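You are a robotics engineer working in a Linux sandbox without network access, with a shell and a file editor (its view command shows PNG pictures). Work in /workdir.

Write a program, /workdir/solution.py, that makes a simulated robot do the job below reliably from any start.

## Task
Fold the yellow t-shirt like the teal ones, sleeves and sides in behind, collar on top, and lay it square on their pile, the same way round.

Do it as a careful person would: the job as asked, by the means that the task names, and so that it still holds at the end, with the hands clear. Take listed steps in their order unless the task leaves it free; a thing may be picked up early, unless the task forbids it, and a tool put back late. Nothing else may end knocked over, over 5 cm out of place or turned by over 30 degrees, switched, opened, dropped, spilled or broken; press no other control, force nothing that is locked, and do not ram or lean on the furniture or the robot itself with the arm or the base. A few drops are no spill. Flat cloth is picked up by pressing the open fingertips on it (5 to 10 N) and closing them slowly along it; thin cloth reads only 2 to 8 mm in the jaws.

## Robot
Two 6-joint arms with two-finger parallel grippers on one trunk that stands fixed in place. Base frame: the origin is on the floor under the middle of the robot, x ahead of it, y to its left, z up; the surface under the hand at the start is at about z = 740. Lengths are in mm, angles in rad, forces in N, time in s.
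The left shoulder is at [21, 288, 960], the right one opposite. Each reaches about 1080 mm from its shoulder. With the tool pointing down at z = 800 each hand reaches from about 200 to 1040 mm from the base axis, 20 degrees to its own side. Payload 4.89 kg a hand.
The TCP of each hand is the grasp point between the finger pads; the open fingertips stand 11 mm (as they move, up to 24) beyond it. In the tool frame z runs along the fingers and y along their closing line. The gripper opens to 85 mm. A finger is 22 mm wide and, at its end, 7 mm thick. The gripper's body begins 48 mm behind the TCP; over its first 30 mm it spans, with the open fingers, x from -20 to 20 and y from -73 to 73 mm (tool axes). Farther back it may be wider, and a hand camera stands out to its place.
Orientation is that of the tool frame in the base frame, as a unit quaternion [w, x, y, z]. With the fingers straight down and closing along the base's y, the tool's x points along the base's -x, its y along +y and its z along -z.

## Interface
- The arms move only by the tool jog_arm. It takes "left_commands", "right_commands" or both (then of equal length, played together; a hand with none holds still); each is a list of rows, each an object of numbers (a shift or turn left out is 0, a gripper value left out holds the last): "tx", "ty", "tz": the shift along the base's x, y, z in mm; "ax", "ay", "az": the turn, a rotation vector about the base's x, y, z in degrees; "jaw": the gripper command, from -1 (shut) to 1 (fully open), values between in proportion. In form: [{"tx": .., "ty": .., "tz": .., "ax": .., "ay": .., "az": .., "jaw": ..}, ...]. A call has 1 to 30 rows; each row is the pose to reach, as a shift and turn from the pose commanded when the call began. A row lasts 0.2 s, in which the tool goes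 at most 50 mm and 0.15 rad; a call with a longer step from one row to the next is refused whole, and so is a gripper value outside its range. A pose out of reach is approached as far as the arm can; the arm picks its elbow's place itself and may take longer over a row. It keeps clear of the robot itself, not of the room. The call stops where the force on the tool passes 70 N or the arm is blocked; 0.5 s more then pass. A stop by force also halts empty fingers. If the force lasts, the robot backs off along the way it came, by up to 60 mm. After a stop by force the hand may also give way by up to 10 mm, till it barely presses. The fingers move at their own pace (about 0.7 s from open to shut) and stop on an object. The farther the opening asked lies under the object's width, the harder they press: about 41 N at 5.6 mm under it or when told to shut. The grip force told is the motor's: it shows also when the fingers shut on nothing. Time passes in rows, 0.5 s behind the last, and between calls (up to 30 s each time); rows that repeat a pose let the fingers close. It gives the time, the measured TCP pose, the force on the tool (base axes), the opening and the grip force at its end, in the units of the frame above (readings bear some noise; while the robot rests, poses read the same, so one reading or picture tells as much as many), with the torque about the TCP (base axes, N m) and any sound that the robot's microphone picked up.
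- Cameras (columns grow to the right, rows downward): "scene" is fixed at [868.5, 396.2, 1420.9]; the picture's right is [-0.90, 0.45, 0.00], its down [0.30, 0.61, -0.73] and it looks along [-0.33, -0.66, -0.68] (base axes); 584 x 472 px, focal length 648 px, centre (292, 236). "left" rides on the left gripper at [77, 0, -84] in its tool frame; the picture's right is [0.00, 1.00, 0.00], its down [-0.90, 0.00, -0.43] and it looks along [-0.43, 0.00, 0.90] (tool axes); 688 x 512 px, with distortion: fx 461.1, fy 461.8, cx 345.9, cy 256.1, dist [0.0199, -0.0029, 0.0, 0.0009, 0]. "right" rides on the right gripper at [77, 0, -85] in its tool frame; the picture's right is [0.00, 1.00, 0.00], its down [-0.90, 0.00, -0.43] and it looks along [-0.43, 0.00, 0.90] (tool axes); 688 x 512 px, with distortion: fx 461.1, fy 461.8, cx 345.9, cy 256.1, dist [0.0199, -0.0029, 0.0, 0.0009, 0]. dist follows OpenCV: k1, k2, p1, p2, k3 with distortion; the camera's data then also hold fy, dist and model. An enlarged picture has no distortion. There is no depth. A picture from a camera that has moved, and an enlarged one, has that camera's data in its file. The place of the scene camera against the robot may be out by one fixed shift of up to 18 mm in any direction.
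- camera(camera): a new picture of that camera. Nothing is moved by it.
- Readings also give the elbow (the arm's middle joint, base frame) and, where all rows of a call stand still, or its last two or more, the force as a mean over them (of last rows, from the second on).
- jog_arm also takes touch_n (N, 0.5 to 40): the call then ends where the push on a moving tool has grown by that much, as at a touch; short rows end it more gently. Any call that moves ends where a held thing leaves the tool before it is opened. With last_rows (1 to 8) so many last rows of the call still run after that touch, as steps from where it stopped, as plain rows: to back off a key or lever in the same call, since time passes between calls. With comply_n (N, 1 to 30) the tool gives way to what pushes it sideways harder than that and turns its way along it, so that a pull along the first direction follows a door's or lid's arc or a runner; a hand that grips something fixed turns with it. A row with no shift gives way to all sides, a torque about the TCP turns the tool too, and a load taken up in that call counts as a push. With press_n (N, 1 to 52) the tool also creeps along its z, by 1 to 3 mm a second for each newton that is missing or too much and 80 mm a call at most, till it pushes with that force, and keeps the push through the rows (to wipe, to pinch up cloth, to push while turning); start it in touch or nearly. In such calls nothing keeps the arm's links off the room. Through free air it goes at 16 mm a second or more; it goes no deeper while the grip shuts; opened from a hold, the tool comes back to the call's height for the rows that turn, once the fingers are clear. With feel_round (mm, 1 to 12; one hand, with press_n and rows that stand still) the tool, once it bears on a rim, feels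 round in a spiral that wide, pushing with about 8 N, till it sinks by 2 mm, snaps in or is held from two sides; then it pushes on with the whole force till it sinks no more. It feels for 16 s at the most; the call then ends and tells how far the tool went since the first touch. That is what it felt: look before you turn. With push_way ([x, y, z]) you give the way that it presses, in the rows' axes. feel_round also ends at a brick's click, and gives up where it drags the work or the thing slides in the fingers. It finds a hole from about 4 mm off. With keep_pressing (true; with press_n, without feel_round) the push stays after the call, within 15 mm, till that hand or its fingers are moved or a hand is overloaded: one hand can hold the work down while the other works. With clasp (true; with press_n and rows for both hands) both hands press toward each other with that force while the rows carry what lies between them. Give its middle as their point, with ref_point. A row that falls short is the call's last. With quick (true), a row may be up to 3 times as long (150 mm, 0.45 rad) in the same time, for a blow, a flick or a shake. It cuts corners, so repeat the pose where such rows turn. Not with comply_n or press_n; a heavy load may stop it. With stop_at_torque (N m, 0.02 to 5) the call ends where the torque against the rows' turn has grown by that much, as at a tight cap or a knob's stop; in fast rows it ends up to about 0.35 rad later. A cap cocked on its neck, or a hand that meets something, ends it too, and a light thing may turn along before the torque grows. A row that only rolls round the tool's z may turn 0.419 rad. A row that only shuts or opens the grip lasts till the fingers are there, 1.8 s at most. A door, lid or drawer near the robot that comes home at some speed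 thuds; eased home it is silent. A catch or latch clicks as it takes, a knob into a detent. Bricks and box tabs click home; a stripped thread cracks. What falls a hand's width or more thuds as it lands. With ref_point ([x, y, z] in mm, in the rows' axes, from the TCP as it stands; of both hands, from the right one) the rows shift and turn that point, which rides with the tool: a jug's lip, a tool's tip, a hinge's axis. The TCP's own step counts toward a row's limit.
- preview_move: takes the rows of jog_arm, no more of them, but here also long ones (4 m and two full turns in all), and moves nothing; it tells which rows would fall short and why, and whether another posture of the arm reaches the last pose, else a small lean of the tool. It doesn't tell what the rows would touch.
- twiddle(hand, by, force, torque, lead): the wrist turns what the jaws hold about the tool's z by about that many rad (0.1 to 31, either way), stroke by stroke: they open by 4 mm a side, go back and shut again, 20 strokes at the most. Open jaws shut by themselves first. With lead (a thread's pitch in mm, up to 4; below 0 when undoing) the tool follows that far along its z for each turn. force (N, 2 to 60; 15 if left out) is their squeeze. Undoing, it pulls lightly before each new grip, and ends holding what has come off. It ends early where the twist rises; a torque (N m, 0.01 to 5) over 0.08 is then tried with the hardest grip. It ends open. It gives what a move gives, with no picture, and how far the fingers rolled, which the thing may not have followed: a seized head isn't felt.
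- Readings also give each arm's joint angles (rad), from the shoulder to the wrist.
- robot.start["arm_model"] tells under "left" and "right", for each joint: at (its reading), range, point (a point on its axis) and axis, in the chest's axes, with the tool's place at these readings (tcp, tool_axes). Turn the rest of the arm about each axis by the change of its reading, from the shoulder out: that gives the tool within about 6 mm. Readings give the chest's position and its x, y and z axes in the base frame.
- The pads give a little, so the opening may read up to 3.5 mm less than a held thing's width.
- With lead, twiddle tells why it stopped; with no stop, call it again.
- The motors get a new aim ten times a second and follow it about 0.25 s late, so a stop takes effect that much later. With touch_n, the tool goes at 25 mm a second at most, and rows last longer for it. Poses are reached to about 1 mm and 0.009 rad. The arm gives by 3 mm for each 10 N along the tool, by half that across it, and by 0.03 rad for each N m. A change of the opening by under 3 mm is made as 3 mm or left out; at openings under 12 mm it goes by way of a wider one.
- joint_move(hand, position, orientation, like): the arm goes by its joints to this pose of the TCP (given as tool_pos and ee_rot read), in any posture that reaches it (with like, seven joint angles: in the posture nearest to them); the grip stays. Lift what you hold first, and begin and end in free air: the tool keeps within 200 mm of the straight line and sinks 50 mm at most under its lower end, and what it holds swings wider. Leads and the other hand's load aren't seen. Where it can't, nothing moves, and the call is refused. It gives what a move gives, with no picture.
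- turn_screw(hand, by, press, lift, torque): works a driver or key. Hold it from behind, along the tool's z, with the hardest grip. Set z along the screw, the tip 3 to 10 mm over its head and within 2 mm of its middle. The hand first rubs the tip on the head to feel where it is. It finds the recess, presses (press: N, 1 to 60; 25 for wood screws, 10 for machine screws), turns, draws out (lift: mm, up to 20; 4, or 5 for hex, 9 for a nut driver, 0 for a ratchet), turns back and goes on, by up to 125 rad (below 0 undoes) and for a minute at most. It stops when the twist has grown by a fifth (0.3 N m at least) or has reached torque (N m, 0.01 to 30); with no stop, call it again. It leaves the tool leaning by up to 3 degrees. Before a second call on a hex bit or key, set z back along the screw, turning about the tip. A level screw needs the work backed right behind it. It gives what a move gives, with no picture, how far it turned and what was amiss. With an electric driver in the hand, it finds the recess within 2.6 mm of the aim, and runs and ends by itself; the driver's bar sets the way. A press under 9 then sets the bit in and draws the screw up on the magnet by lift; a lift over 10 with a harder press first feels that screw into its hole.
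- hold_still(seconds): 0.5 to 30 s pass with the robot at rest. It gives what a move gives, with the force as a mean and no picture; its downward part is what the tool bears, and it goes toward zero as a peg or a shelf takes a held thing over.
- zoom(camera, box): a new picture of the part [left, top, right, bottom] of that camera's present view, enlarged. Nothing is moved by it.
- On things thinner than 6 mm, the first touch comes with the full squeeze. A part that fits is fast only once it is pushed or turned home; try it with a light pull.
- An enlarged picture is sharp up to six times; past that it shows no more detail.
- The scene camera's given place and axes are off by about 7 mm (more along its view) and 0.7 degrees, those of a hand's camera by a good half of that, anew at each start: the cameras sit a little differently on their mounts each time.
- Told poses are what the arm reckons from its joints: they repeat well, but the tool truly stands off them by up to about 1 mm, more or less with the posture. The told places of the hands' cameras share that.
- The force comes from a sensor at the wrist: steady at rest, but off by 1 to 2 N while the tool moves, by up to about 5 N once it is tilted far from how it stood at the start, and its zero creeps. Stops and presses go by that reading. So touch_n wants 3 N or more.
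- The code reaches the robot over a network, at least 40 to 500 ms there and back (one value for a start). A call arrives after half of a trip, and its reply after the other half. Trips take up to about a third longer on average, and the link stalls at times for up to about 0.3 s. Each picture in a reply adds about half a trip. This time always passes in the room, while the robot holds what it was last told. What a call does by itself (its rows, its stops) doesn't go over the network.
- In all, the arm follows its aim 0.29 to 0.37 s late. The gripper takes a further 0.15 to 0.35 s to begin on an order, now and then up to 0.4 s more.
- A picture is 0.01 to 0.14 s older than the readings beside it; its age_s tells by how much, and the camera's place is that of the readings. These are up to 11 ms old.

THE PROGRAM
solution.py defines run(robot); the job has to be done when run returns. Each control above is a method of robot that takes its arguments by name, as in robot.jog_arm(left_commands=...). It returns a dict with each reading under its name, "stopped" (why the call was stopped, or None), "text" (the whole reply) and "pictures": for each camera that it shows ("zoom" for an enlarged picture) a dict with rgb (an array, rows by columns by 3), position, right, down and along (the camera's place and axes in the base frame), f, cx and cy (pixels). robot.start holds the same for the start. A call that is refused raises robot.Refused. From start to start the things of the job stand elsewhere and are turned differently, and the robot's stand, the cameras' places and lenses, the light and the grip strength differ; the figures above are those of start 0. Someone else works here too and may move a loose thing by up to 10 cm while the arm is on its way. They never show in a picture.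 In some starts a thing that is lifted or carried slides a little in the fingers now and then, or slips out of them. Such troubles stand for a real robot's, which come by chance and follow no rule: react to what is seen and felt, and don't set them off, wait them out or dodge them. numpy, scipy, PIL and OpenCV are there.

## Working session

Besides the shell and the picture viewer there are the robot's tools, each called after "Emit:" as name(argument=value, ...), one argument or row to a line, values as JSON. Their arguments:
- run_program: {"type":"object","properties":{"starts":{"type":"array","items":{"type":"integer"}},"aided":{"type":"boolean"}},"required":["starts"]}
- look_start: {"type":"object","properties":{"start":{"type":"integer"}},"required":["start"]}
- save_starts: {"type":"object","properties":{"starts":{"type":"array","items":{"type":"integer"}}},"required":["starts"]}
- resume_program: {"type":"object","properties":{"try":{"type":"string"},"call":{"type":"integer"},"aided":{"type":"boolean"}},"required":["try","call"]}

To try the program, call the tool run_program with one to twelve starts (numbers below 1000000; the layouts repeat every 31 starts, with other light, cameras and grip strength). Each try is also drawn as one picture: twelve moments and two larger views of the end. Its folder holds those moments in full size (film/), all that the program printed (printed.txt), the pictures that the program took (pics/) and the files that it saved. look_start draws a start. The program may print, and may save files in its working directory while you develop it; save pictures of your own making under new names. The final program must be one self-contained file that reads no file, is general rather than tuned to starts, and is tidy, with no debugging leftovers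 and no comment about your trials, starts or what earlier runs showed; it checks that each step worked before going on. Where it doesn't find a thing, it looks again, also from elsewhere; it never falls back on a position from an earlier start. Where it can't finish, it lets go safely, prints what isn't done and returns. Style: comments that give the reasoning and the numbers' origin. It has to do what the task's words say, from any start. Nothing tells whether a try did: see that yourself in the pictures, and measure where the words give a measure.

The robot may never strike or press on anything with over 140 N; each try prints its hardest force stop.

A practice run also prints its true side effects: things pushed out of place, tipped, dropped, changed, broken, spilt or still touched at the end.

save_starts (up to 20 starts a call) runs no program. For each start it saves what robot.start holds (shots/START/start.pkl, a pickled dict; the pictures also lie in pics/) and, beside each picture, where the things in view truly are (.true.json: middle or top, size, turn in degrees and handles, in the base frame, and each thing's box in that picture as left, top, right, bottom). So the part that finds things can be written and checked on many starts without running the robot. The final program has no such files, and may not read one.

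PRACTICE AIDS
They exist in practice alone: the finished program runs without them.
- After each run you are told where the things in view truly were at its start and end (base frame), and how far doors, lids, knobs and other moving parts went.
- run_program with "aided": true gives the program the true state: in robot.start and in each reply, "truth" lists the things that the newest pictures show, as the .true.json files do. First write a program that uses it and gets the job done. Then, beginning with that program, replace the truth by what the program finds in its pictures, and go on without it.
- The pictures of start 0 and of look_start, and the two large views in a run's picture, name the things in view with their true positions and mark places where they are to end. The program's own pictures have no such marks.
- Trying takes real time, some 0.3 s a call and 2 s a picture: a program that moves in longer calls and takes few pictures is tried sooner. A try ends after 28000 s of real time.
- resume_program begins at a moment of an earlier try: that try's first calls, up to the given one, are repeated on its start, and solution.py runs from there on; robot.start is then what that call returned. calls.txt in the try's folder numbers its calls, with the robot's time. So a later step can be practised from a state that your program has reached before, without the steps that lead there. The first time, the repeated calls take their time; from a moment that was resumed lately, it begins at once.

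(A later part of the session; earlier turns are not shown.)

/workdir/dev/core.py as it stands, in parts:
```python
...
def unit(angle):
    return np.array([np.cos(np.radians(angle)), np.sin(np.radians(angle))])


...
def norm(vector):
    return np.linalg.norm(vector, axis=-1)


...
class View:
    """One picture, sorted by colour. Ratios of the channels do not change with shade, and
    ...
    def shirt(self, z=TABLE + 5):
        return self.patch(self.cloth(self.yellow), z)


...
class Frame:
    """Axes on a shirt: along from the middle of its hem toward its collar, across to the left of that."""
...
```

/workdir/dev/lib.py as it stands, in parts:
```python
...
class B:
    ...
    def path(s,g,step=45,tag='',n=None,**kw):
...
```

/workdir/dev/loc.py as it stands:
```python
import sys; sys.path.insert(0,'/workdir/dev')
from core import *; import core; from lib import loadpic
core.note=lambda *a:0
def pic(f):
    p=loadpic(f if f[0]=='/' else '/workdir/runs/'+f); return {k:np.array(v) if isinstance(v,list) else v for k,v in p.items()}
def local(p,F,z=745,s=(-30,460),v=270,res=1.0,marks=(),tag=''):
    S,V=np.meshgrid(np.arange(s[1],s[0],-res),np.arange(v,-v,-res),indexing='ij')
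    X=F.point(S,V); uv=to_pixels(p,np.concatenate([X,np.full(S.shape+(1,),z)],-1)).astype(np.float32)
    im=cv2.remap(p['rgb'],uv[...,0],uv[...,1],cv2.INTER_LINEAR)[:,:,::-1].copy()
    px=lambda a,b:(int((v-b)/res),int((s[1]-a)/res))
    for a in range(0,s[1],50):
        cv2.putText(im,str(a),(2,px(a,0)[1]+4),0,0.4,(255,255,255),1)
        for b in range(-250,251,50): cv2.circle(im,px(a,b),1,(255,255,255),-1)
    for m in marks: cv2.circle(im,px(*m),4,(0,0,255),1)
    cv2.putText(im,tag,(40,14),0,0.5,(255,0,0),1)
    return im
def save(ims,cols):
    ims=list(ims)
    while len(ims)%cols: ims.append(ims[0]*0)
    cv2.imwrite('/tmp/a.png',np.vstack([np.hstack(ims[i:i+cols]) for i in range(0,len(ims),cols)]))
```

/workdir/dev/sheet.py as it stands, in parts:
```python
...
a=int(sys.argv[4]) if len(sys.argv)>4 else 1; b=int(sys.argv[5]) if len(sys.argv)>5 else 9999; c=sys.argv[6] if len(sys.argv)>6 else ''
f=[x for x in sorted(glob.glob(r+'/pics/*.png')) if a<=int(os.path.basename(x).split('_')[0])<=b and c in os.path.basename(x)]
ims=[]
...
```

```bash
cd /workdir; cat > dev/stages.py <<'X'
import sys,glob,re,os; sys.path.insert(0,'/workdir/dev')
from loc import *; from data import PILE
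# stages.py PREFIX starts [res]: the looks from the flat shirt on, in the shirt's frame; then the pile
res=float(sys.argv[3]) if len(sys.argv)>3 else 1.5
rows=[]
for n in eval(sys.argv[2]):
    r=sorted(glob.glob(f'/workdir/runs/{sys.argv[1]}*_start{n}'))[-1]; log=open(r+'/log.txt').read()
    m=re.findall(r'^frame \[ *([-\d.]+) +([-\d.]+) *\] ([-\d.]+)',log,re.M)
    if not m: continue
    F=Frame([float(m[-1][0]),float(m[-1][1])],float(m[-1][2]))
    ims=[]
    for f in sorted(glob.glob(r+'/pics/*t.png'))[10:]:
        p=pic(f)
        if p['position'][2]<1100: continue
        sh=View(p).shirt()
        if not sh: continue
        x,y,a=PILE[n%31]; c=np.array([x,y])
        if norm(sh.centre-c)<110: ims.append(local(p,Frame(c-215*unit(a+90),a+90),z=785,res=res,tag=f'{n} '+os.path.basename(f)[:3]))
        else: ims.append(local(p,F,res=res,tag=f'{n} '+os.path.basename(f)[:3]))
    ims=ims[-5:]; rows+=ims+[ims[0]*0]*(5-len(ims))
save(rows,5)
X
python dev/stages.py 016 "[4,35,66,7,11]"; cp /tmp/a.png /tmp/b.png; python dev/stages.py 016 "[14,38,25,58]"
```

```text
(no output)
```

View /tmp/b.png

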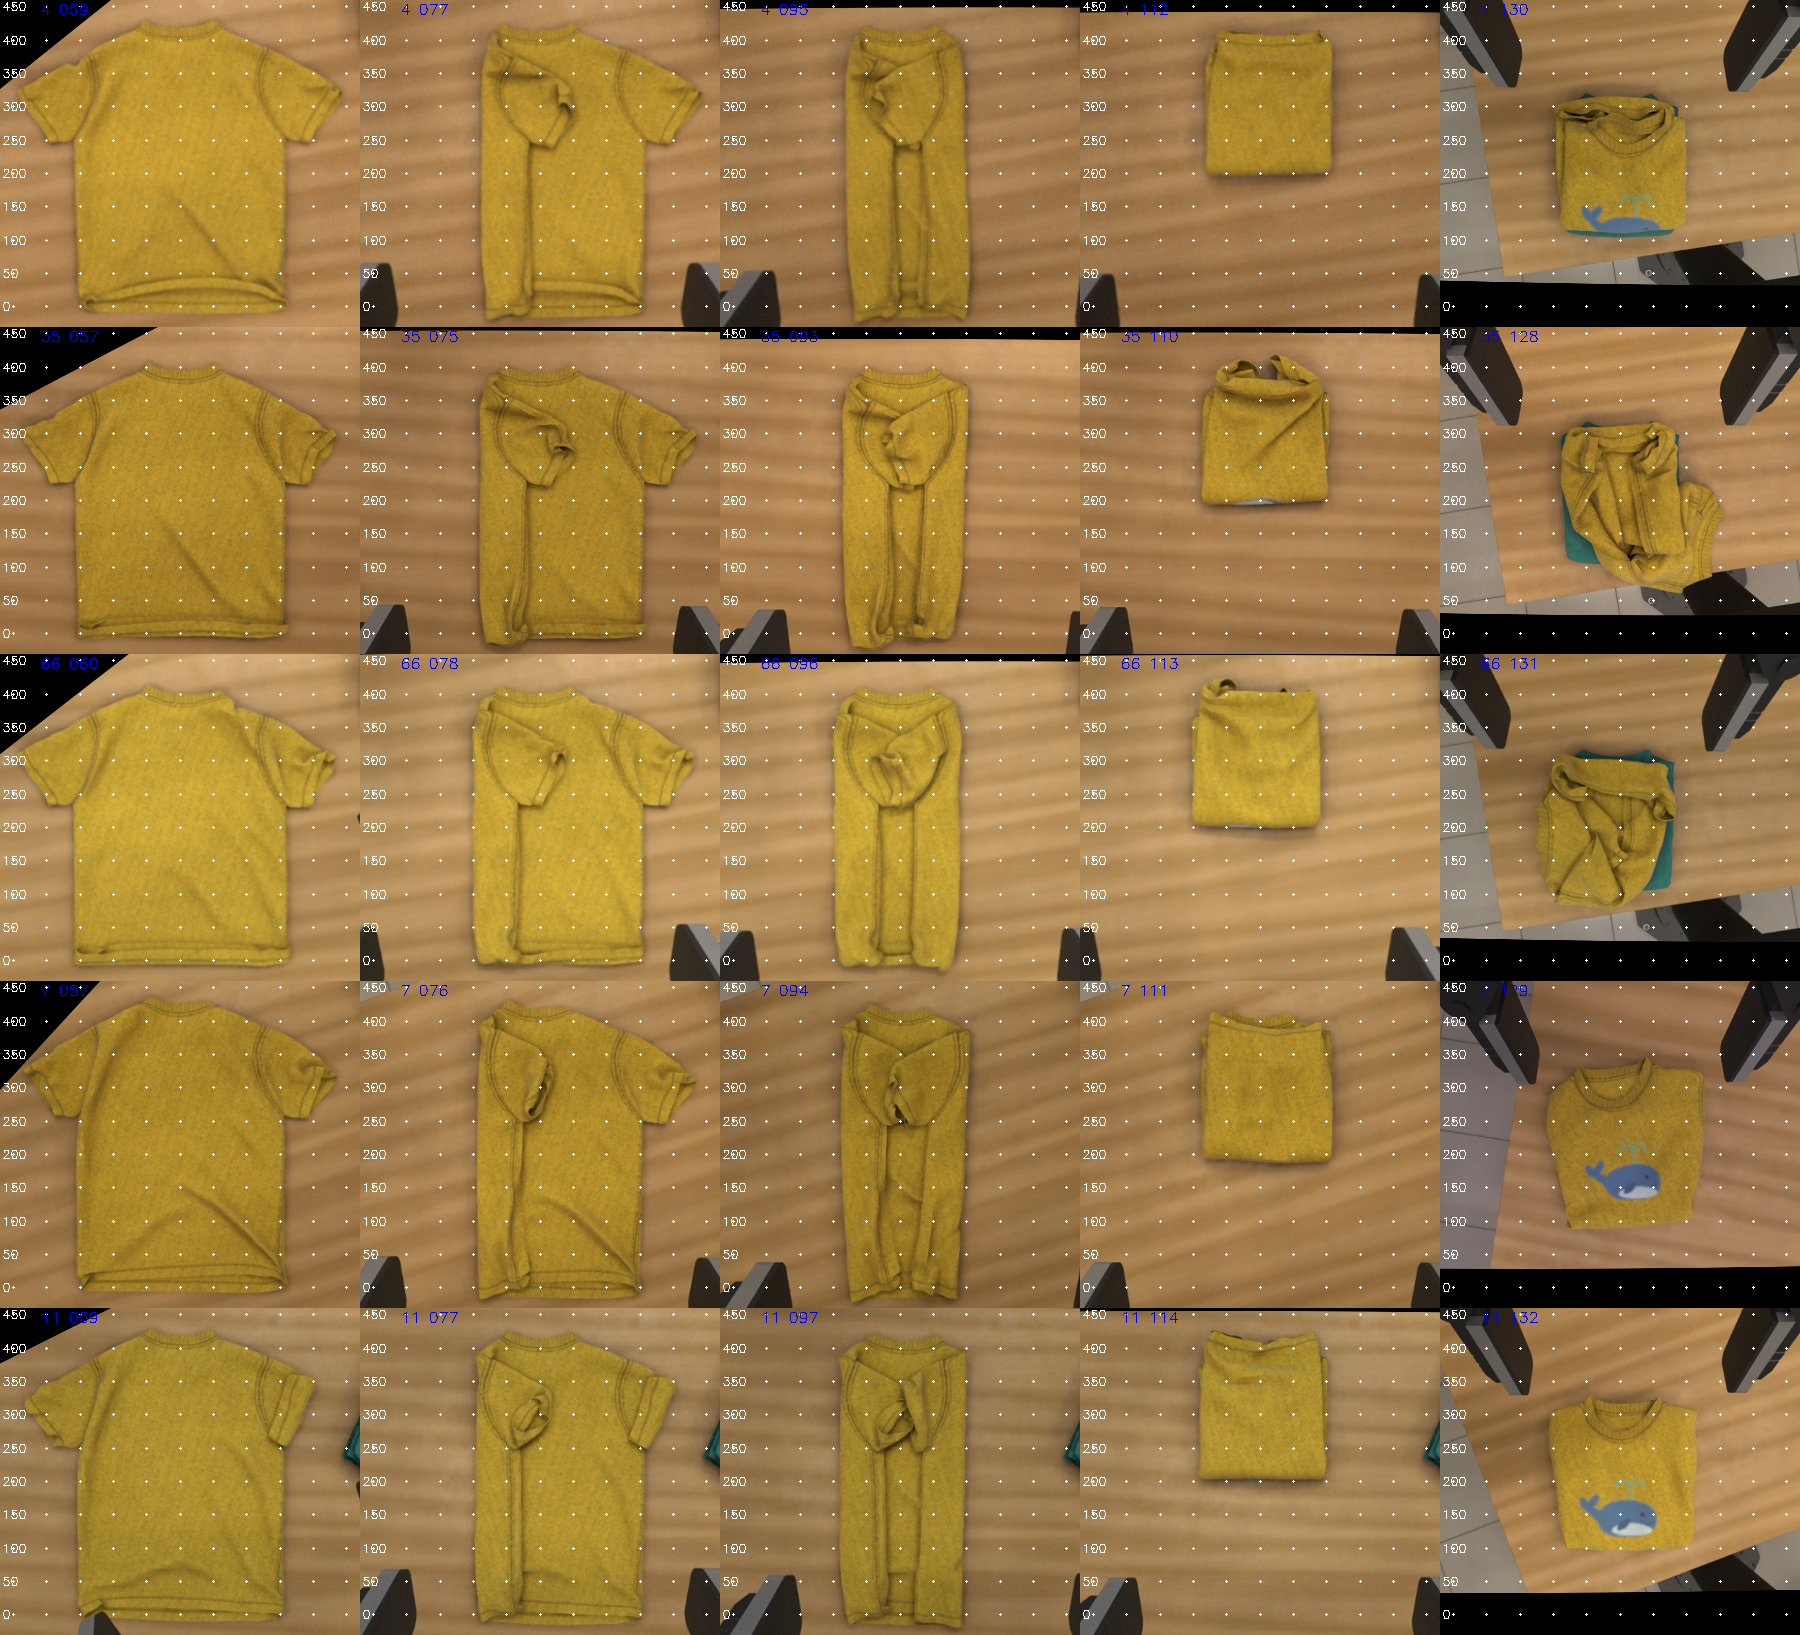

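View /tmp/a.png

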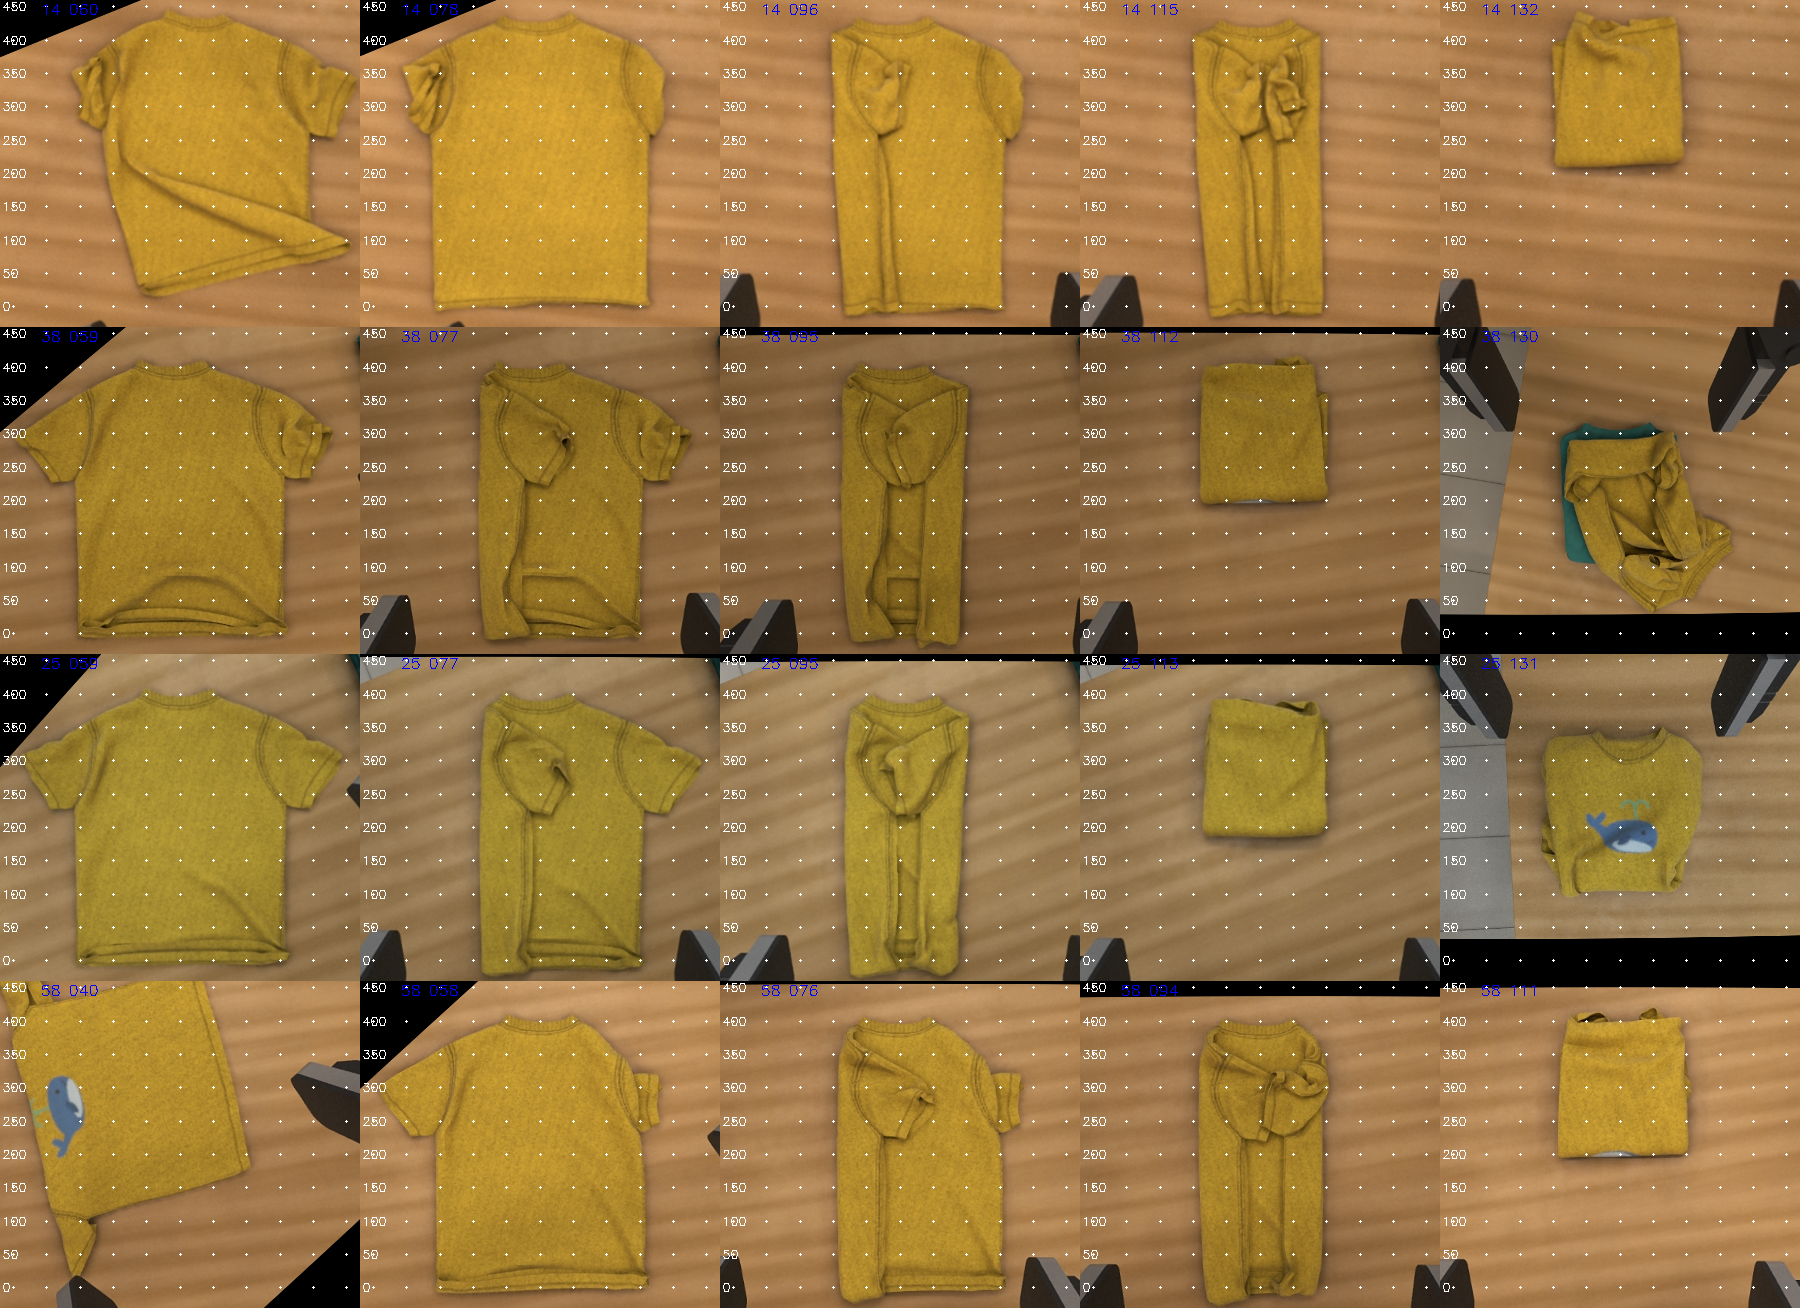

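```bash
cd /workdir; for n in 4 35 66 7 11 14 38 25 58; do echo "== $n"; sed -n '/^packet/,$p' runs/016_start$n/log.txt | grep -v "^stack" | sed -n '1p;4,12p' | cut -c1-210; done
```

```text
== 4
packet 199.44 415.78 [array([82., 80., 80., 81., 82., 82., 81., 76., 65.]), array([105., 106., 106., 107., 106., 106., 107., 107.,  98.])]
   jog 217.4 l [ 448  -48  748 -102    0    0] F[1.0, -1.1, 7.7] w7.4 r [ 417 -189  747   78    0    0] F[-0.9, 0.9, 5.7] w4.7 
   jog 220.1 l [ 559  -84  987 -102    0    0] F[0.3, -1.3, 0.4] w7.0 r [ 530 -227  988   78    0    0] F[0.5, 0.4, -0.9] w4.7 
   jog 224.6 l [266 339 990 -99   0   0] F[0.5, -1.3, -0.2] w7.0 r [243 195 991  80   0   0] F[0.4, 0.0, -0.4] w4.7 
   jog 227.6 l [ 306  332  926 -100    0    0] F[-0.1, -1.1, 0.4] w7.0 r [281 191 925  80   0   0] F[0.1, 0.6, 0.2] w4.7 
   jog 230.9 l [ 462  306  803 -100  -39    6] F[1.2, 0.5, 2.1] w6.6 r [438 164 805  81 -40   7] F[0.3, 0.3, 1.3] w4.3 
   jog 232.7 l [462 306 804 -99 -40   7] F[1.8, 0.4, 2.4] w26.9 r [438 163 805  81 -40   7] F[0.6, -0.1, 1.4] w24.6 
   jog 233.8 l [491 302 864 -99 -40   7] F[2.1, 0.3, 1.9] w26.9 r [467 158 865  81 -39   7] F[0.1, -0.5, 0.3] w24.6 
   jog 238.5 l [ 435  237 1061  -10  -22    4] F[0.6, 0.2, 1.5] w85.0 r [ 489 -599 1030  -20    0    0] F[-0.6, 0.2, 0.2] w85.0 
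== 35
packet 199.68 417.79 [array([87., 86., 87., 88., 87., 86., 82., 67., 44.]), array([100., 100., 100., 102., 102., 103., 101.,  88.,  55.])]
   jog 217.5 l [407 -83 746 -90   1   0] F[0.8, 0.6, 9.4] w7.7 r [ 406 -223  747   89    0    0] F[1.7, 0.9, 10.4] w6.4 
   jog 220.4 l [518 -90 981 -91  -1   0] F[0.3, 0.3, -1.3] w7.0 r [ 518 -234  981   90    0    0] F[0.2, 0.9, 0.5] w6.4 
   jog 224.2 l [262 335 985 -99   0   0] F[0.6, 0.2, -0.6] w7.0 r [239 196 985  81   0   0] F[0.2, 0.1, -0.3] w6.4 
   jog 226.4 l [302 330 920 -99   0   0] F[0.1, 0.5, 0.0] w7.0 r [280 190 920  81   0   0] F[-0.4, 0.3, 0.2] w6.4 
   jog 229.7 l [452 304 804 -99 -39   6] F[1.0, 0.9, 1.8] w7.0 r [430 165 805  81 -40   6] F[-1.2, 0.2, 1.4] w6.1 
   jog 231.6 l [452 304 804 -99 -39   6] F[1.3, 0.7, 1.8] w27.2 r [430 165 805  81 -40   6] F[-1.2, 0.2, 1.4] w25.9 
   jog 232.8 l [480 300 864 -99 -39   6] F[1.6, 0.8, 1.5] w27.2 r [459 160 864  81 -40   6] F[-1.1, -0.1, 1.4] w25.9 
   jog 237.6 l [ 433  237 1061   -9  -22    3] F[1.6, 0.9, 0.4] w85.1 r [ 490 -600 1030  -20    0    0] F[0.0, 0.8, 0.3] w84.8 
== 66
packet 203.92 422.31 [array([102., 101., 100., 102., 102., 101., 100.,  91.,  84.]), array([ 89.,  89.,  89.,  89.,  91.,  90.,  86.,  83., -36.])]
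   jog 218.7 l [420 -74 748 -11   0   0] F[-0.3, -6.8, 6.7] w8.6 r [ 396 -206  747  -11    0    0] F[0.4, 6.8, 6.9] w3.2 
   jog 221.5 l [537 -90 989 -11   0   0] F[-1.6, -8.6, -0.8] w7.2 r [ 512 -224  990  -11    0    0] F[1.6, 9.4, -0.5] w3.2 
   jog 225.1 l [265 339 992 -10   0   0] F[-1.5, -10.5, -0.1] w7.2 r [243 203 992  -9   0   0] F[1.5, 9.5, 0.1] w3.2 
   jog 227.4 l [304 333 928  -9   0   0] F[-1.8, -10.7, 0.1] w7.6 r [283 197 928  -9   0   0] F[1.2, 11.2, -0.3] w3.2 
   jog 230.8 l [462 307 804  -9 -40   7] F[-2.5, -8.3, 2.2] w7.2 r [440 172 804  -9 -40   6] F[3.5, 8.8, 2.1] w3.2 
   jog 233.4 l [462 305 805  -9 -40   6] F[-0.3, 1.2, 0.5] w26.6 r [441 173 804  -9 -40   7] F[2.3, -0.9, 1.1] w23.0 
   jog 234.6 l [493 306 864  -9 -39   7] F[-0.5, 1.2, -0.2] w26.6 r [468 164 864  -9 -40   6] F[2.1, -1.3, 1.5] w23.0 
   jog 239.3 l [ 436  242 1060  -10  -22    4] F[0.6, 0.5, -0.2] w85.3 r [ 490 -600 1030  -20    0    0] F[-0.6, 1.0, -0.2] w85.0 
== 7
packet 191.45 415.16 [array([85., 85., 87., 88., 88., 87., 84., 91., 76.]), array([107., 107., 108., 108., 106., 107., 107., 105.,  62.])]
   jog 233.3 l [ 571  -87  748 -110    0    0] F[1.1, 1.0, 6.2] w6.5 r [ 521 -226  750   70    0    0] F[-1.2, 0.0, 7.3] w5.3 
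   jog 236.3 l [ 430  -47 1027 -110    0    0] F[-0.3, 0.0, -0.7] w6.1 r [ 379 -188 1027   70    0    0] F[-0.4, 0.9, -0.9] w2.7 
   jog 240.0 l [ 599  363 1029  -81    0    0] F[0.0, 0.2, -0.9] w5.3 r [ 625  216 1029  100   10   10] F[-1.4, -0.1, 0.2] w2.7 
   jog 242.4 l [560 355 965 -80   0   0] F[-0.3, 0.6, -0.6] w4.9 r [585 207 965 100   0   0] F[-0.1, -0.1, 0.1] w2.7 
   jog 246.4 l [365 322 805 -80   0   0] F[0.8, 0.2, 0.7] w4.9 r [391 175 804 100  39   7] F[1.6, 0.1, 1.5] w2.7 
   jog 248.4 l [365 322 804 -80   0   0] F[0.0, 0.4, 0.1] w24.7 r [391 175 804 100  39   7] F[0.4, -0.9, 1.1] w22.8 
   jog 249.6 l [365 322 864 -80   0   0] F[-0.6, 0.3, -0.8] w24.7 r [363 170 865 100  39   7] F[-0.3, 0.0, 1.9] w22.8 
   jog 254.5 l [ 517  272 1061    9  -22   -4] F[0.4, 1.6, 0.6] w85.1 r [ 490 -600 1030  -20    0    0] F[-0.6, 0.0, -0.1] w85.1 
== 11
packet 205.98 425.62 [array([91., 90., 90., 91., 91., 89., 92., 84., 79.]), array([ 99.,  97.,  98.,  99.,  99., 100., 100.,  91.,  83.])]
   jog 217.1 l [546 -94 746 -90 -20   0] F[1.0, -0.7, 7.0] w3.9 r [ 545 -239  747   90  -19    0] F[1.6, 0.3, 7.0] w7.3 
   jog 220.2 l [ 402  -97 1023  -90    0    0] F[0.0, -0.2, -0.9] w3.6 r [ 401 -243 1023   90   -1    0] F[0.1, 0.6, 0.2] w6.4 
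   jog 224.0 l [ 638  204 1026 -110    0    0] F[-1.1, -0.5, 0.1] w3.6 r [ 588   69 1025   70    0    0] F[0.0, 0.1, -0.1] w6.4 
   jog 226.9 l [ 601  220  961 -110    0    0] F[-0.5, 0.1, 0.0] w3.6 r [550  83 962  70   0   0] F[0.2, 0.5, -0.4] w6.4 
   jog 230.6 l [ 418  286  804 -110   10  -10] F[-0.1, 0.3, 0.0] w3.6 r [368 149 804  70  37 -14] F[0.1, 0.6, -0.3] w5.3 
   jog 232.3 l [ 418  286  804 -110   10  -10] F[-0.3, 0.3, 0.3] w23.5 r [368 149 804  70  37 -14] F[-0.4, 0.5, -0.3] w25.2 
   jog 233.4 l [ 410  294  864 -110   10  -10] F[0.5, 0.1, 0.4] w23.5 r [341 159 864  70  37 -14] F[-0.8, 0.1, -0.1] w25.2 
   jog 238.2 l [ 525  170 1061  -20  -21    8] F[-0.2, -0.8, 0.8] w85.1 r [ 490 -600 1030  -20    0    0] F[0.1, 0.2, 0.2] w85.1 
== 14
packet 213.29 442.30 [array([ 98.,  96.,  97.,  97.,  99., 100., 101.,  98.,  73.]), array([93., 93., 93., 92., 91., 89., 90., 88., 85.])]
== 38
packet 199.98 417.28 [array([90., 89., 90., 90., 90., 89., 88., 88., 44.]), array([101.,  97.,  99., 100., 100., 100., 101.,  82.,  71.])]
   jog 208.2 l [422 -38 747 -11   0   0] F[-1.5, -3.4, 7.3] w4.2 r [ 397 -160  750  -11    1   -1] F[1.2, 4.2, 6.6] w6.5 
   jog 210.9 l [535 -65 988 -12   0   0] F[-2.5, -8.7, -0.4] w3.4 r [ 509 -191  988  -11    0    0] F[2.0, 7.7, -0.9] w6.1 
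   jog 214.0 l [327 312 991  10   0   0] F[0.9, -10.4, -0.1] w3.4 r [346 183 991  10   0   0] F[-0.1, 9.5, -0.2] w6.1 
   jog 216.1 l [364 317 927   9   0   0] F[0.6, -10.5, 0.2] w3.4 r [386 188 927  10   0   0] F[-1.2, 10.2, 0.0] w6.1 
   jog 219.3 l [521 344 804   9 -40  -7] F[0.3, -9.0, 3.2] w3.4 r [543 215 804  10 -28   0] F[-0.3, 10.5, -0.4] w6.1 
   jog 222.4 l [520 339 804   9 -40  -7] F[0.2, 3.5, 2.9] w23.6 r [540 219 801   9 -28   0] F[1.6, -1.0, -0.3] w25.8 
   jog 223.5 l [536 350 863  10 -40  -6] F[0.5, 1.0, 2.0] w23.6 r [556 211 864  10 -28  -1] F[1.2, 1.0, 0.5] w25.8 
   jog 229.4 l [ 518  277 1061    9  -22   -3] F[0.5, 0.6, 1.4] w85.1 r [ 489 -600 1030  -20    0    0] F[-0.3, -0.1, -0.2] w84.7 
== 25
packet 188.31 393.18 [array([86., 85., 84., 83., 83., 82., 79., 75.]), array([ 97., 100.,  97., 100., 100., 100., 101.,  89.])]
   jog 254.5 l [ 562 -106  749  -23    0   -1] F[-2.4, -3.9, 6.2] w4.0 r [ 509 -234  748  -22    0    0] F[1.5, 2.9, 7.1] w4.4 
   jog 258.0 l [441 -62 999 -22   0   0] F[-1.8, -4.4, -0.8] w3.6 r [ 386 -193 1000  -22    0    0] F[2.1, 4.3, -0.6] w4.4 
   jog 262.1 l [ 620  296 1003   -3    0    0] F[-0.9, -5.2, -0.4] w3.6 r [ 613  154 1004   -3    0    0] F[0.4, 4.9, -0.5] w4.4 
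   jog 265.0 l [580 296 938  -3   0   0] F[-0.1, -4.5, -0.4] w3.6 r [573 155 937  -3   0   0] F[0.7, 4.1, -0.4] w4.4 
   jog 269.6 l [409 304 805  -2  10  10] F[-0.7, -5.4, -0.2] w3.6 r [402 162 804  -3  40  -2] F[-0.5, 3.2, 1.4] w4.4 
   jog 272.8 l [410 305 805  -3  10  10] F[-0.6, 0.0, -0.6] w23.6 r [402 162 804  -3  40  -2] F[-1.5, -2.4, 0.9] w24.4 
   jog 274.2 l [400 298 864  -3  10  10] F[-1.2, 0.4, -0.7] w23.6 r [374 162 864  -2  40  -2] F[-1.3, -2.9, 1.2] w24.4 
   jog 279.3 l [ 530  228 1061   -2  -23    1] F[0.1, 0.9, -0.4] w85.2 r [ 490 -600 1030  -21    0    0] F[-0.6, -0.3, -0.1] w85.2 
== 58
packet 201.95 420.25 [array([93., 94., 93., 92., 91., 91., 88., 81., 70.]), array([101., 100., 100., 104., 104.,  98.,  97.,  90.,  64.])]
   jog 215.4 l [ 547  -37  752 -101    0    0] F[-1.1, 0.0, 6.7] w7.1 r [ 518 -184  748   79    1    1] F[1.8, 0.1, 7.1] w7.1 
   jog 218.4 l [ 412  -12 1015 -101    0    0] F[-0.5, -0.6, -0.3] w6.8 r [ 381 -161 1016   79   -1    0] F[0.5, 0.5, -0.6] w6.8 
   jog 221.9 l [ 502  432 1018  -85    0    0] F[0.0, -1.2, -0.4] w6.8 r [ 518  282 1018   96    0    0] F[0.0, 0.2, -0.5] w6.8 
   jog 224.2 l [463 428 953 -84   0   0] F[0.0, -0.5, 0.4] w6.8 r [478 277 954  96   0   0] F[0.6, -0.2, -0.3] w6.8 
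   jog 227.9 l [297 411 824 -84  -9   0] F[0.7, -0.7, 0.1] w6.5 r [317 261 828  96  25   3] F[-0.5, 1.5, -0.2] w6.8  left hand out of reach, approached as far as the arm can right hand out of reach, approached 
SETBACK a hand fell short of its path
```

```bash
cd /workdir; cat > dev/tail.py <<'X'
import sys,glob,cv2,numpy as np,os
# tail.py PREFIX starts count width : the last pictures of each run
k=int(sys.argv[3]); w=int(sys.argv[4]); rows=[]; skip=int(sys.argv[5]) if len(sys.argv)>5 else 0
for n in eval(sys.argv[2]):
    r=sorted(glob.glob(f'/workdir/runs/{sys.argv[1]}*_start{n}*'))[-1]; ims=[]
    fs=sorted(glob.glob(r+'/pics/*.png')); fs=fs[:len(fs)-skip]
    for x in fs[-k:]:
        im=cv2.resize(cv2.imread(x),(w,w*3//4),interpolation=cv2.INTER_AREA); cv2.putText(im,f'{n} '+os.path.basename(x)[:-4],(3,14),0,0.5,(0,0,255),1); ims.append(im)
    rows.append(np.hstack(ims+[ims[0]*0]*(k-len(ims))))
cv2.imwrite('/tmp/a.png',np.vstack(rows))
X
python dev/tail.py 016 "[4,35,66,7,11,25,58,14]" 8 240
```

```text
(no output)
```

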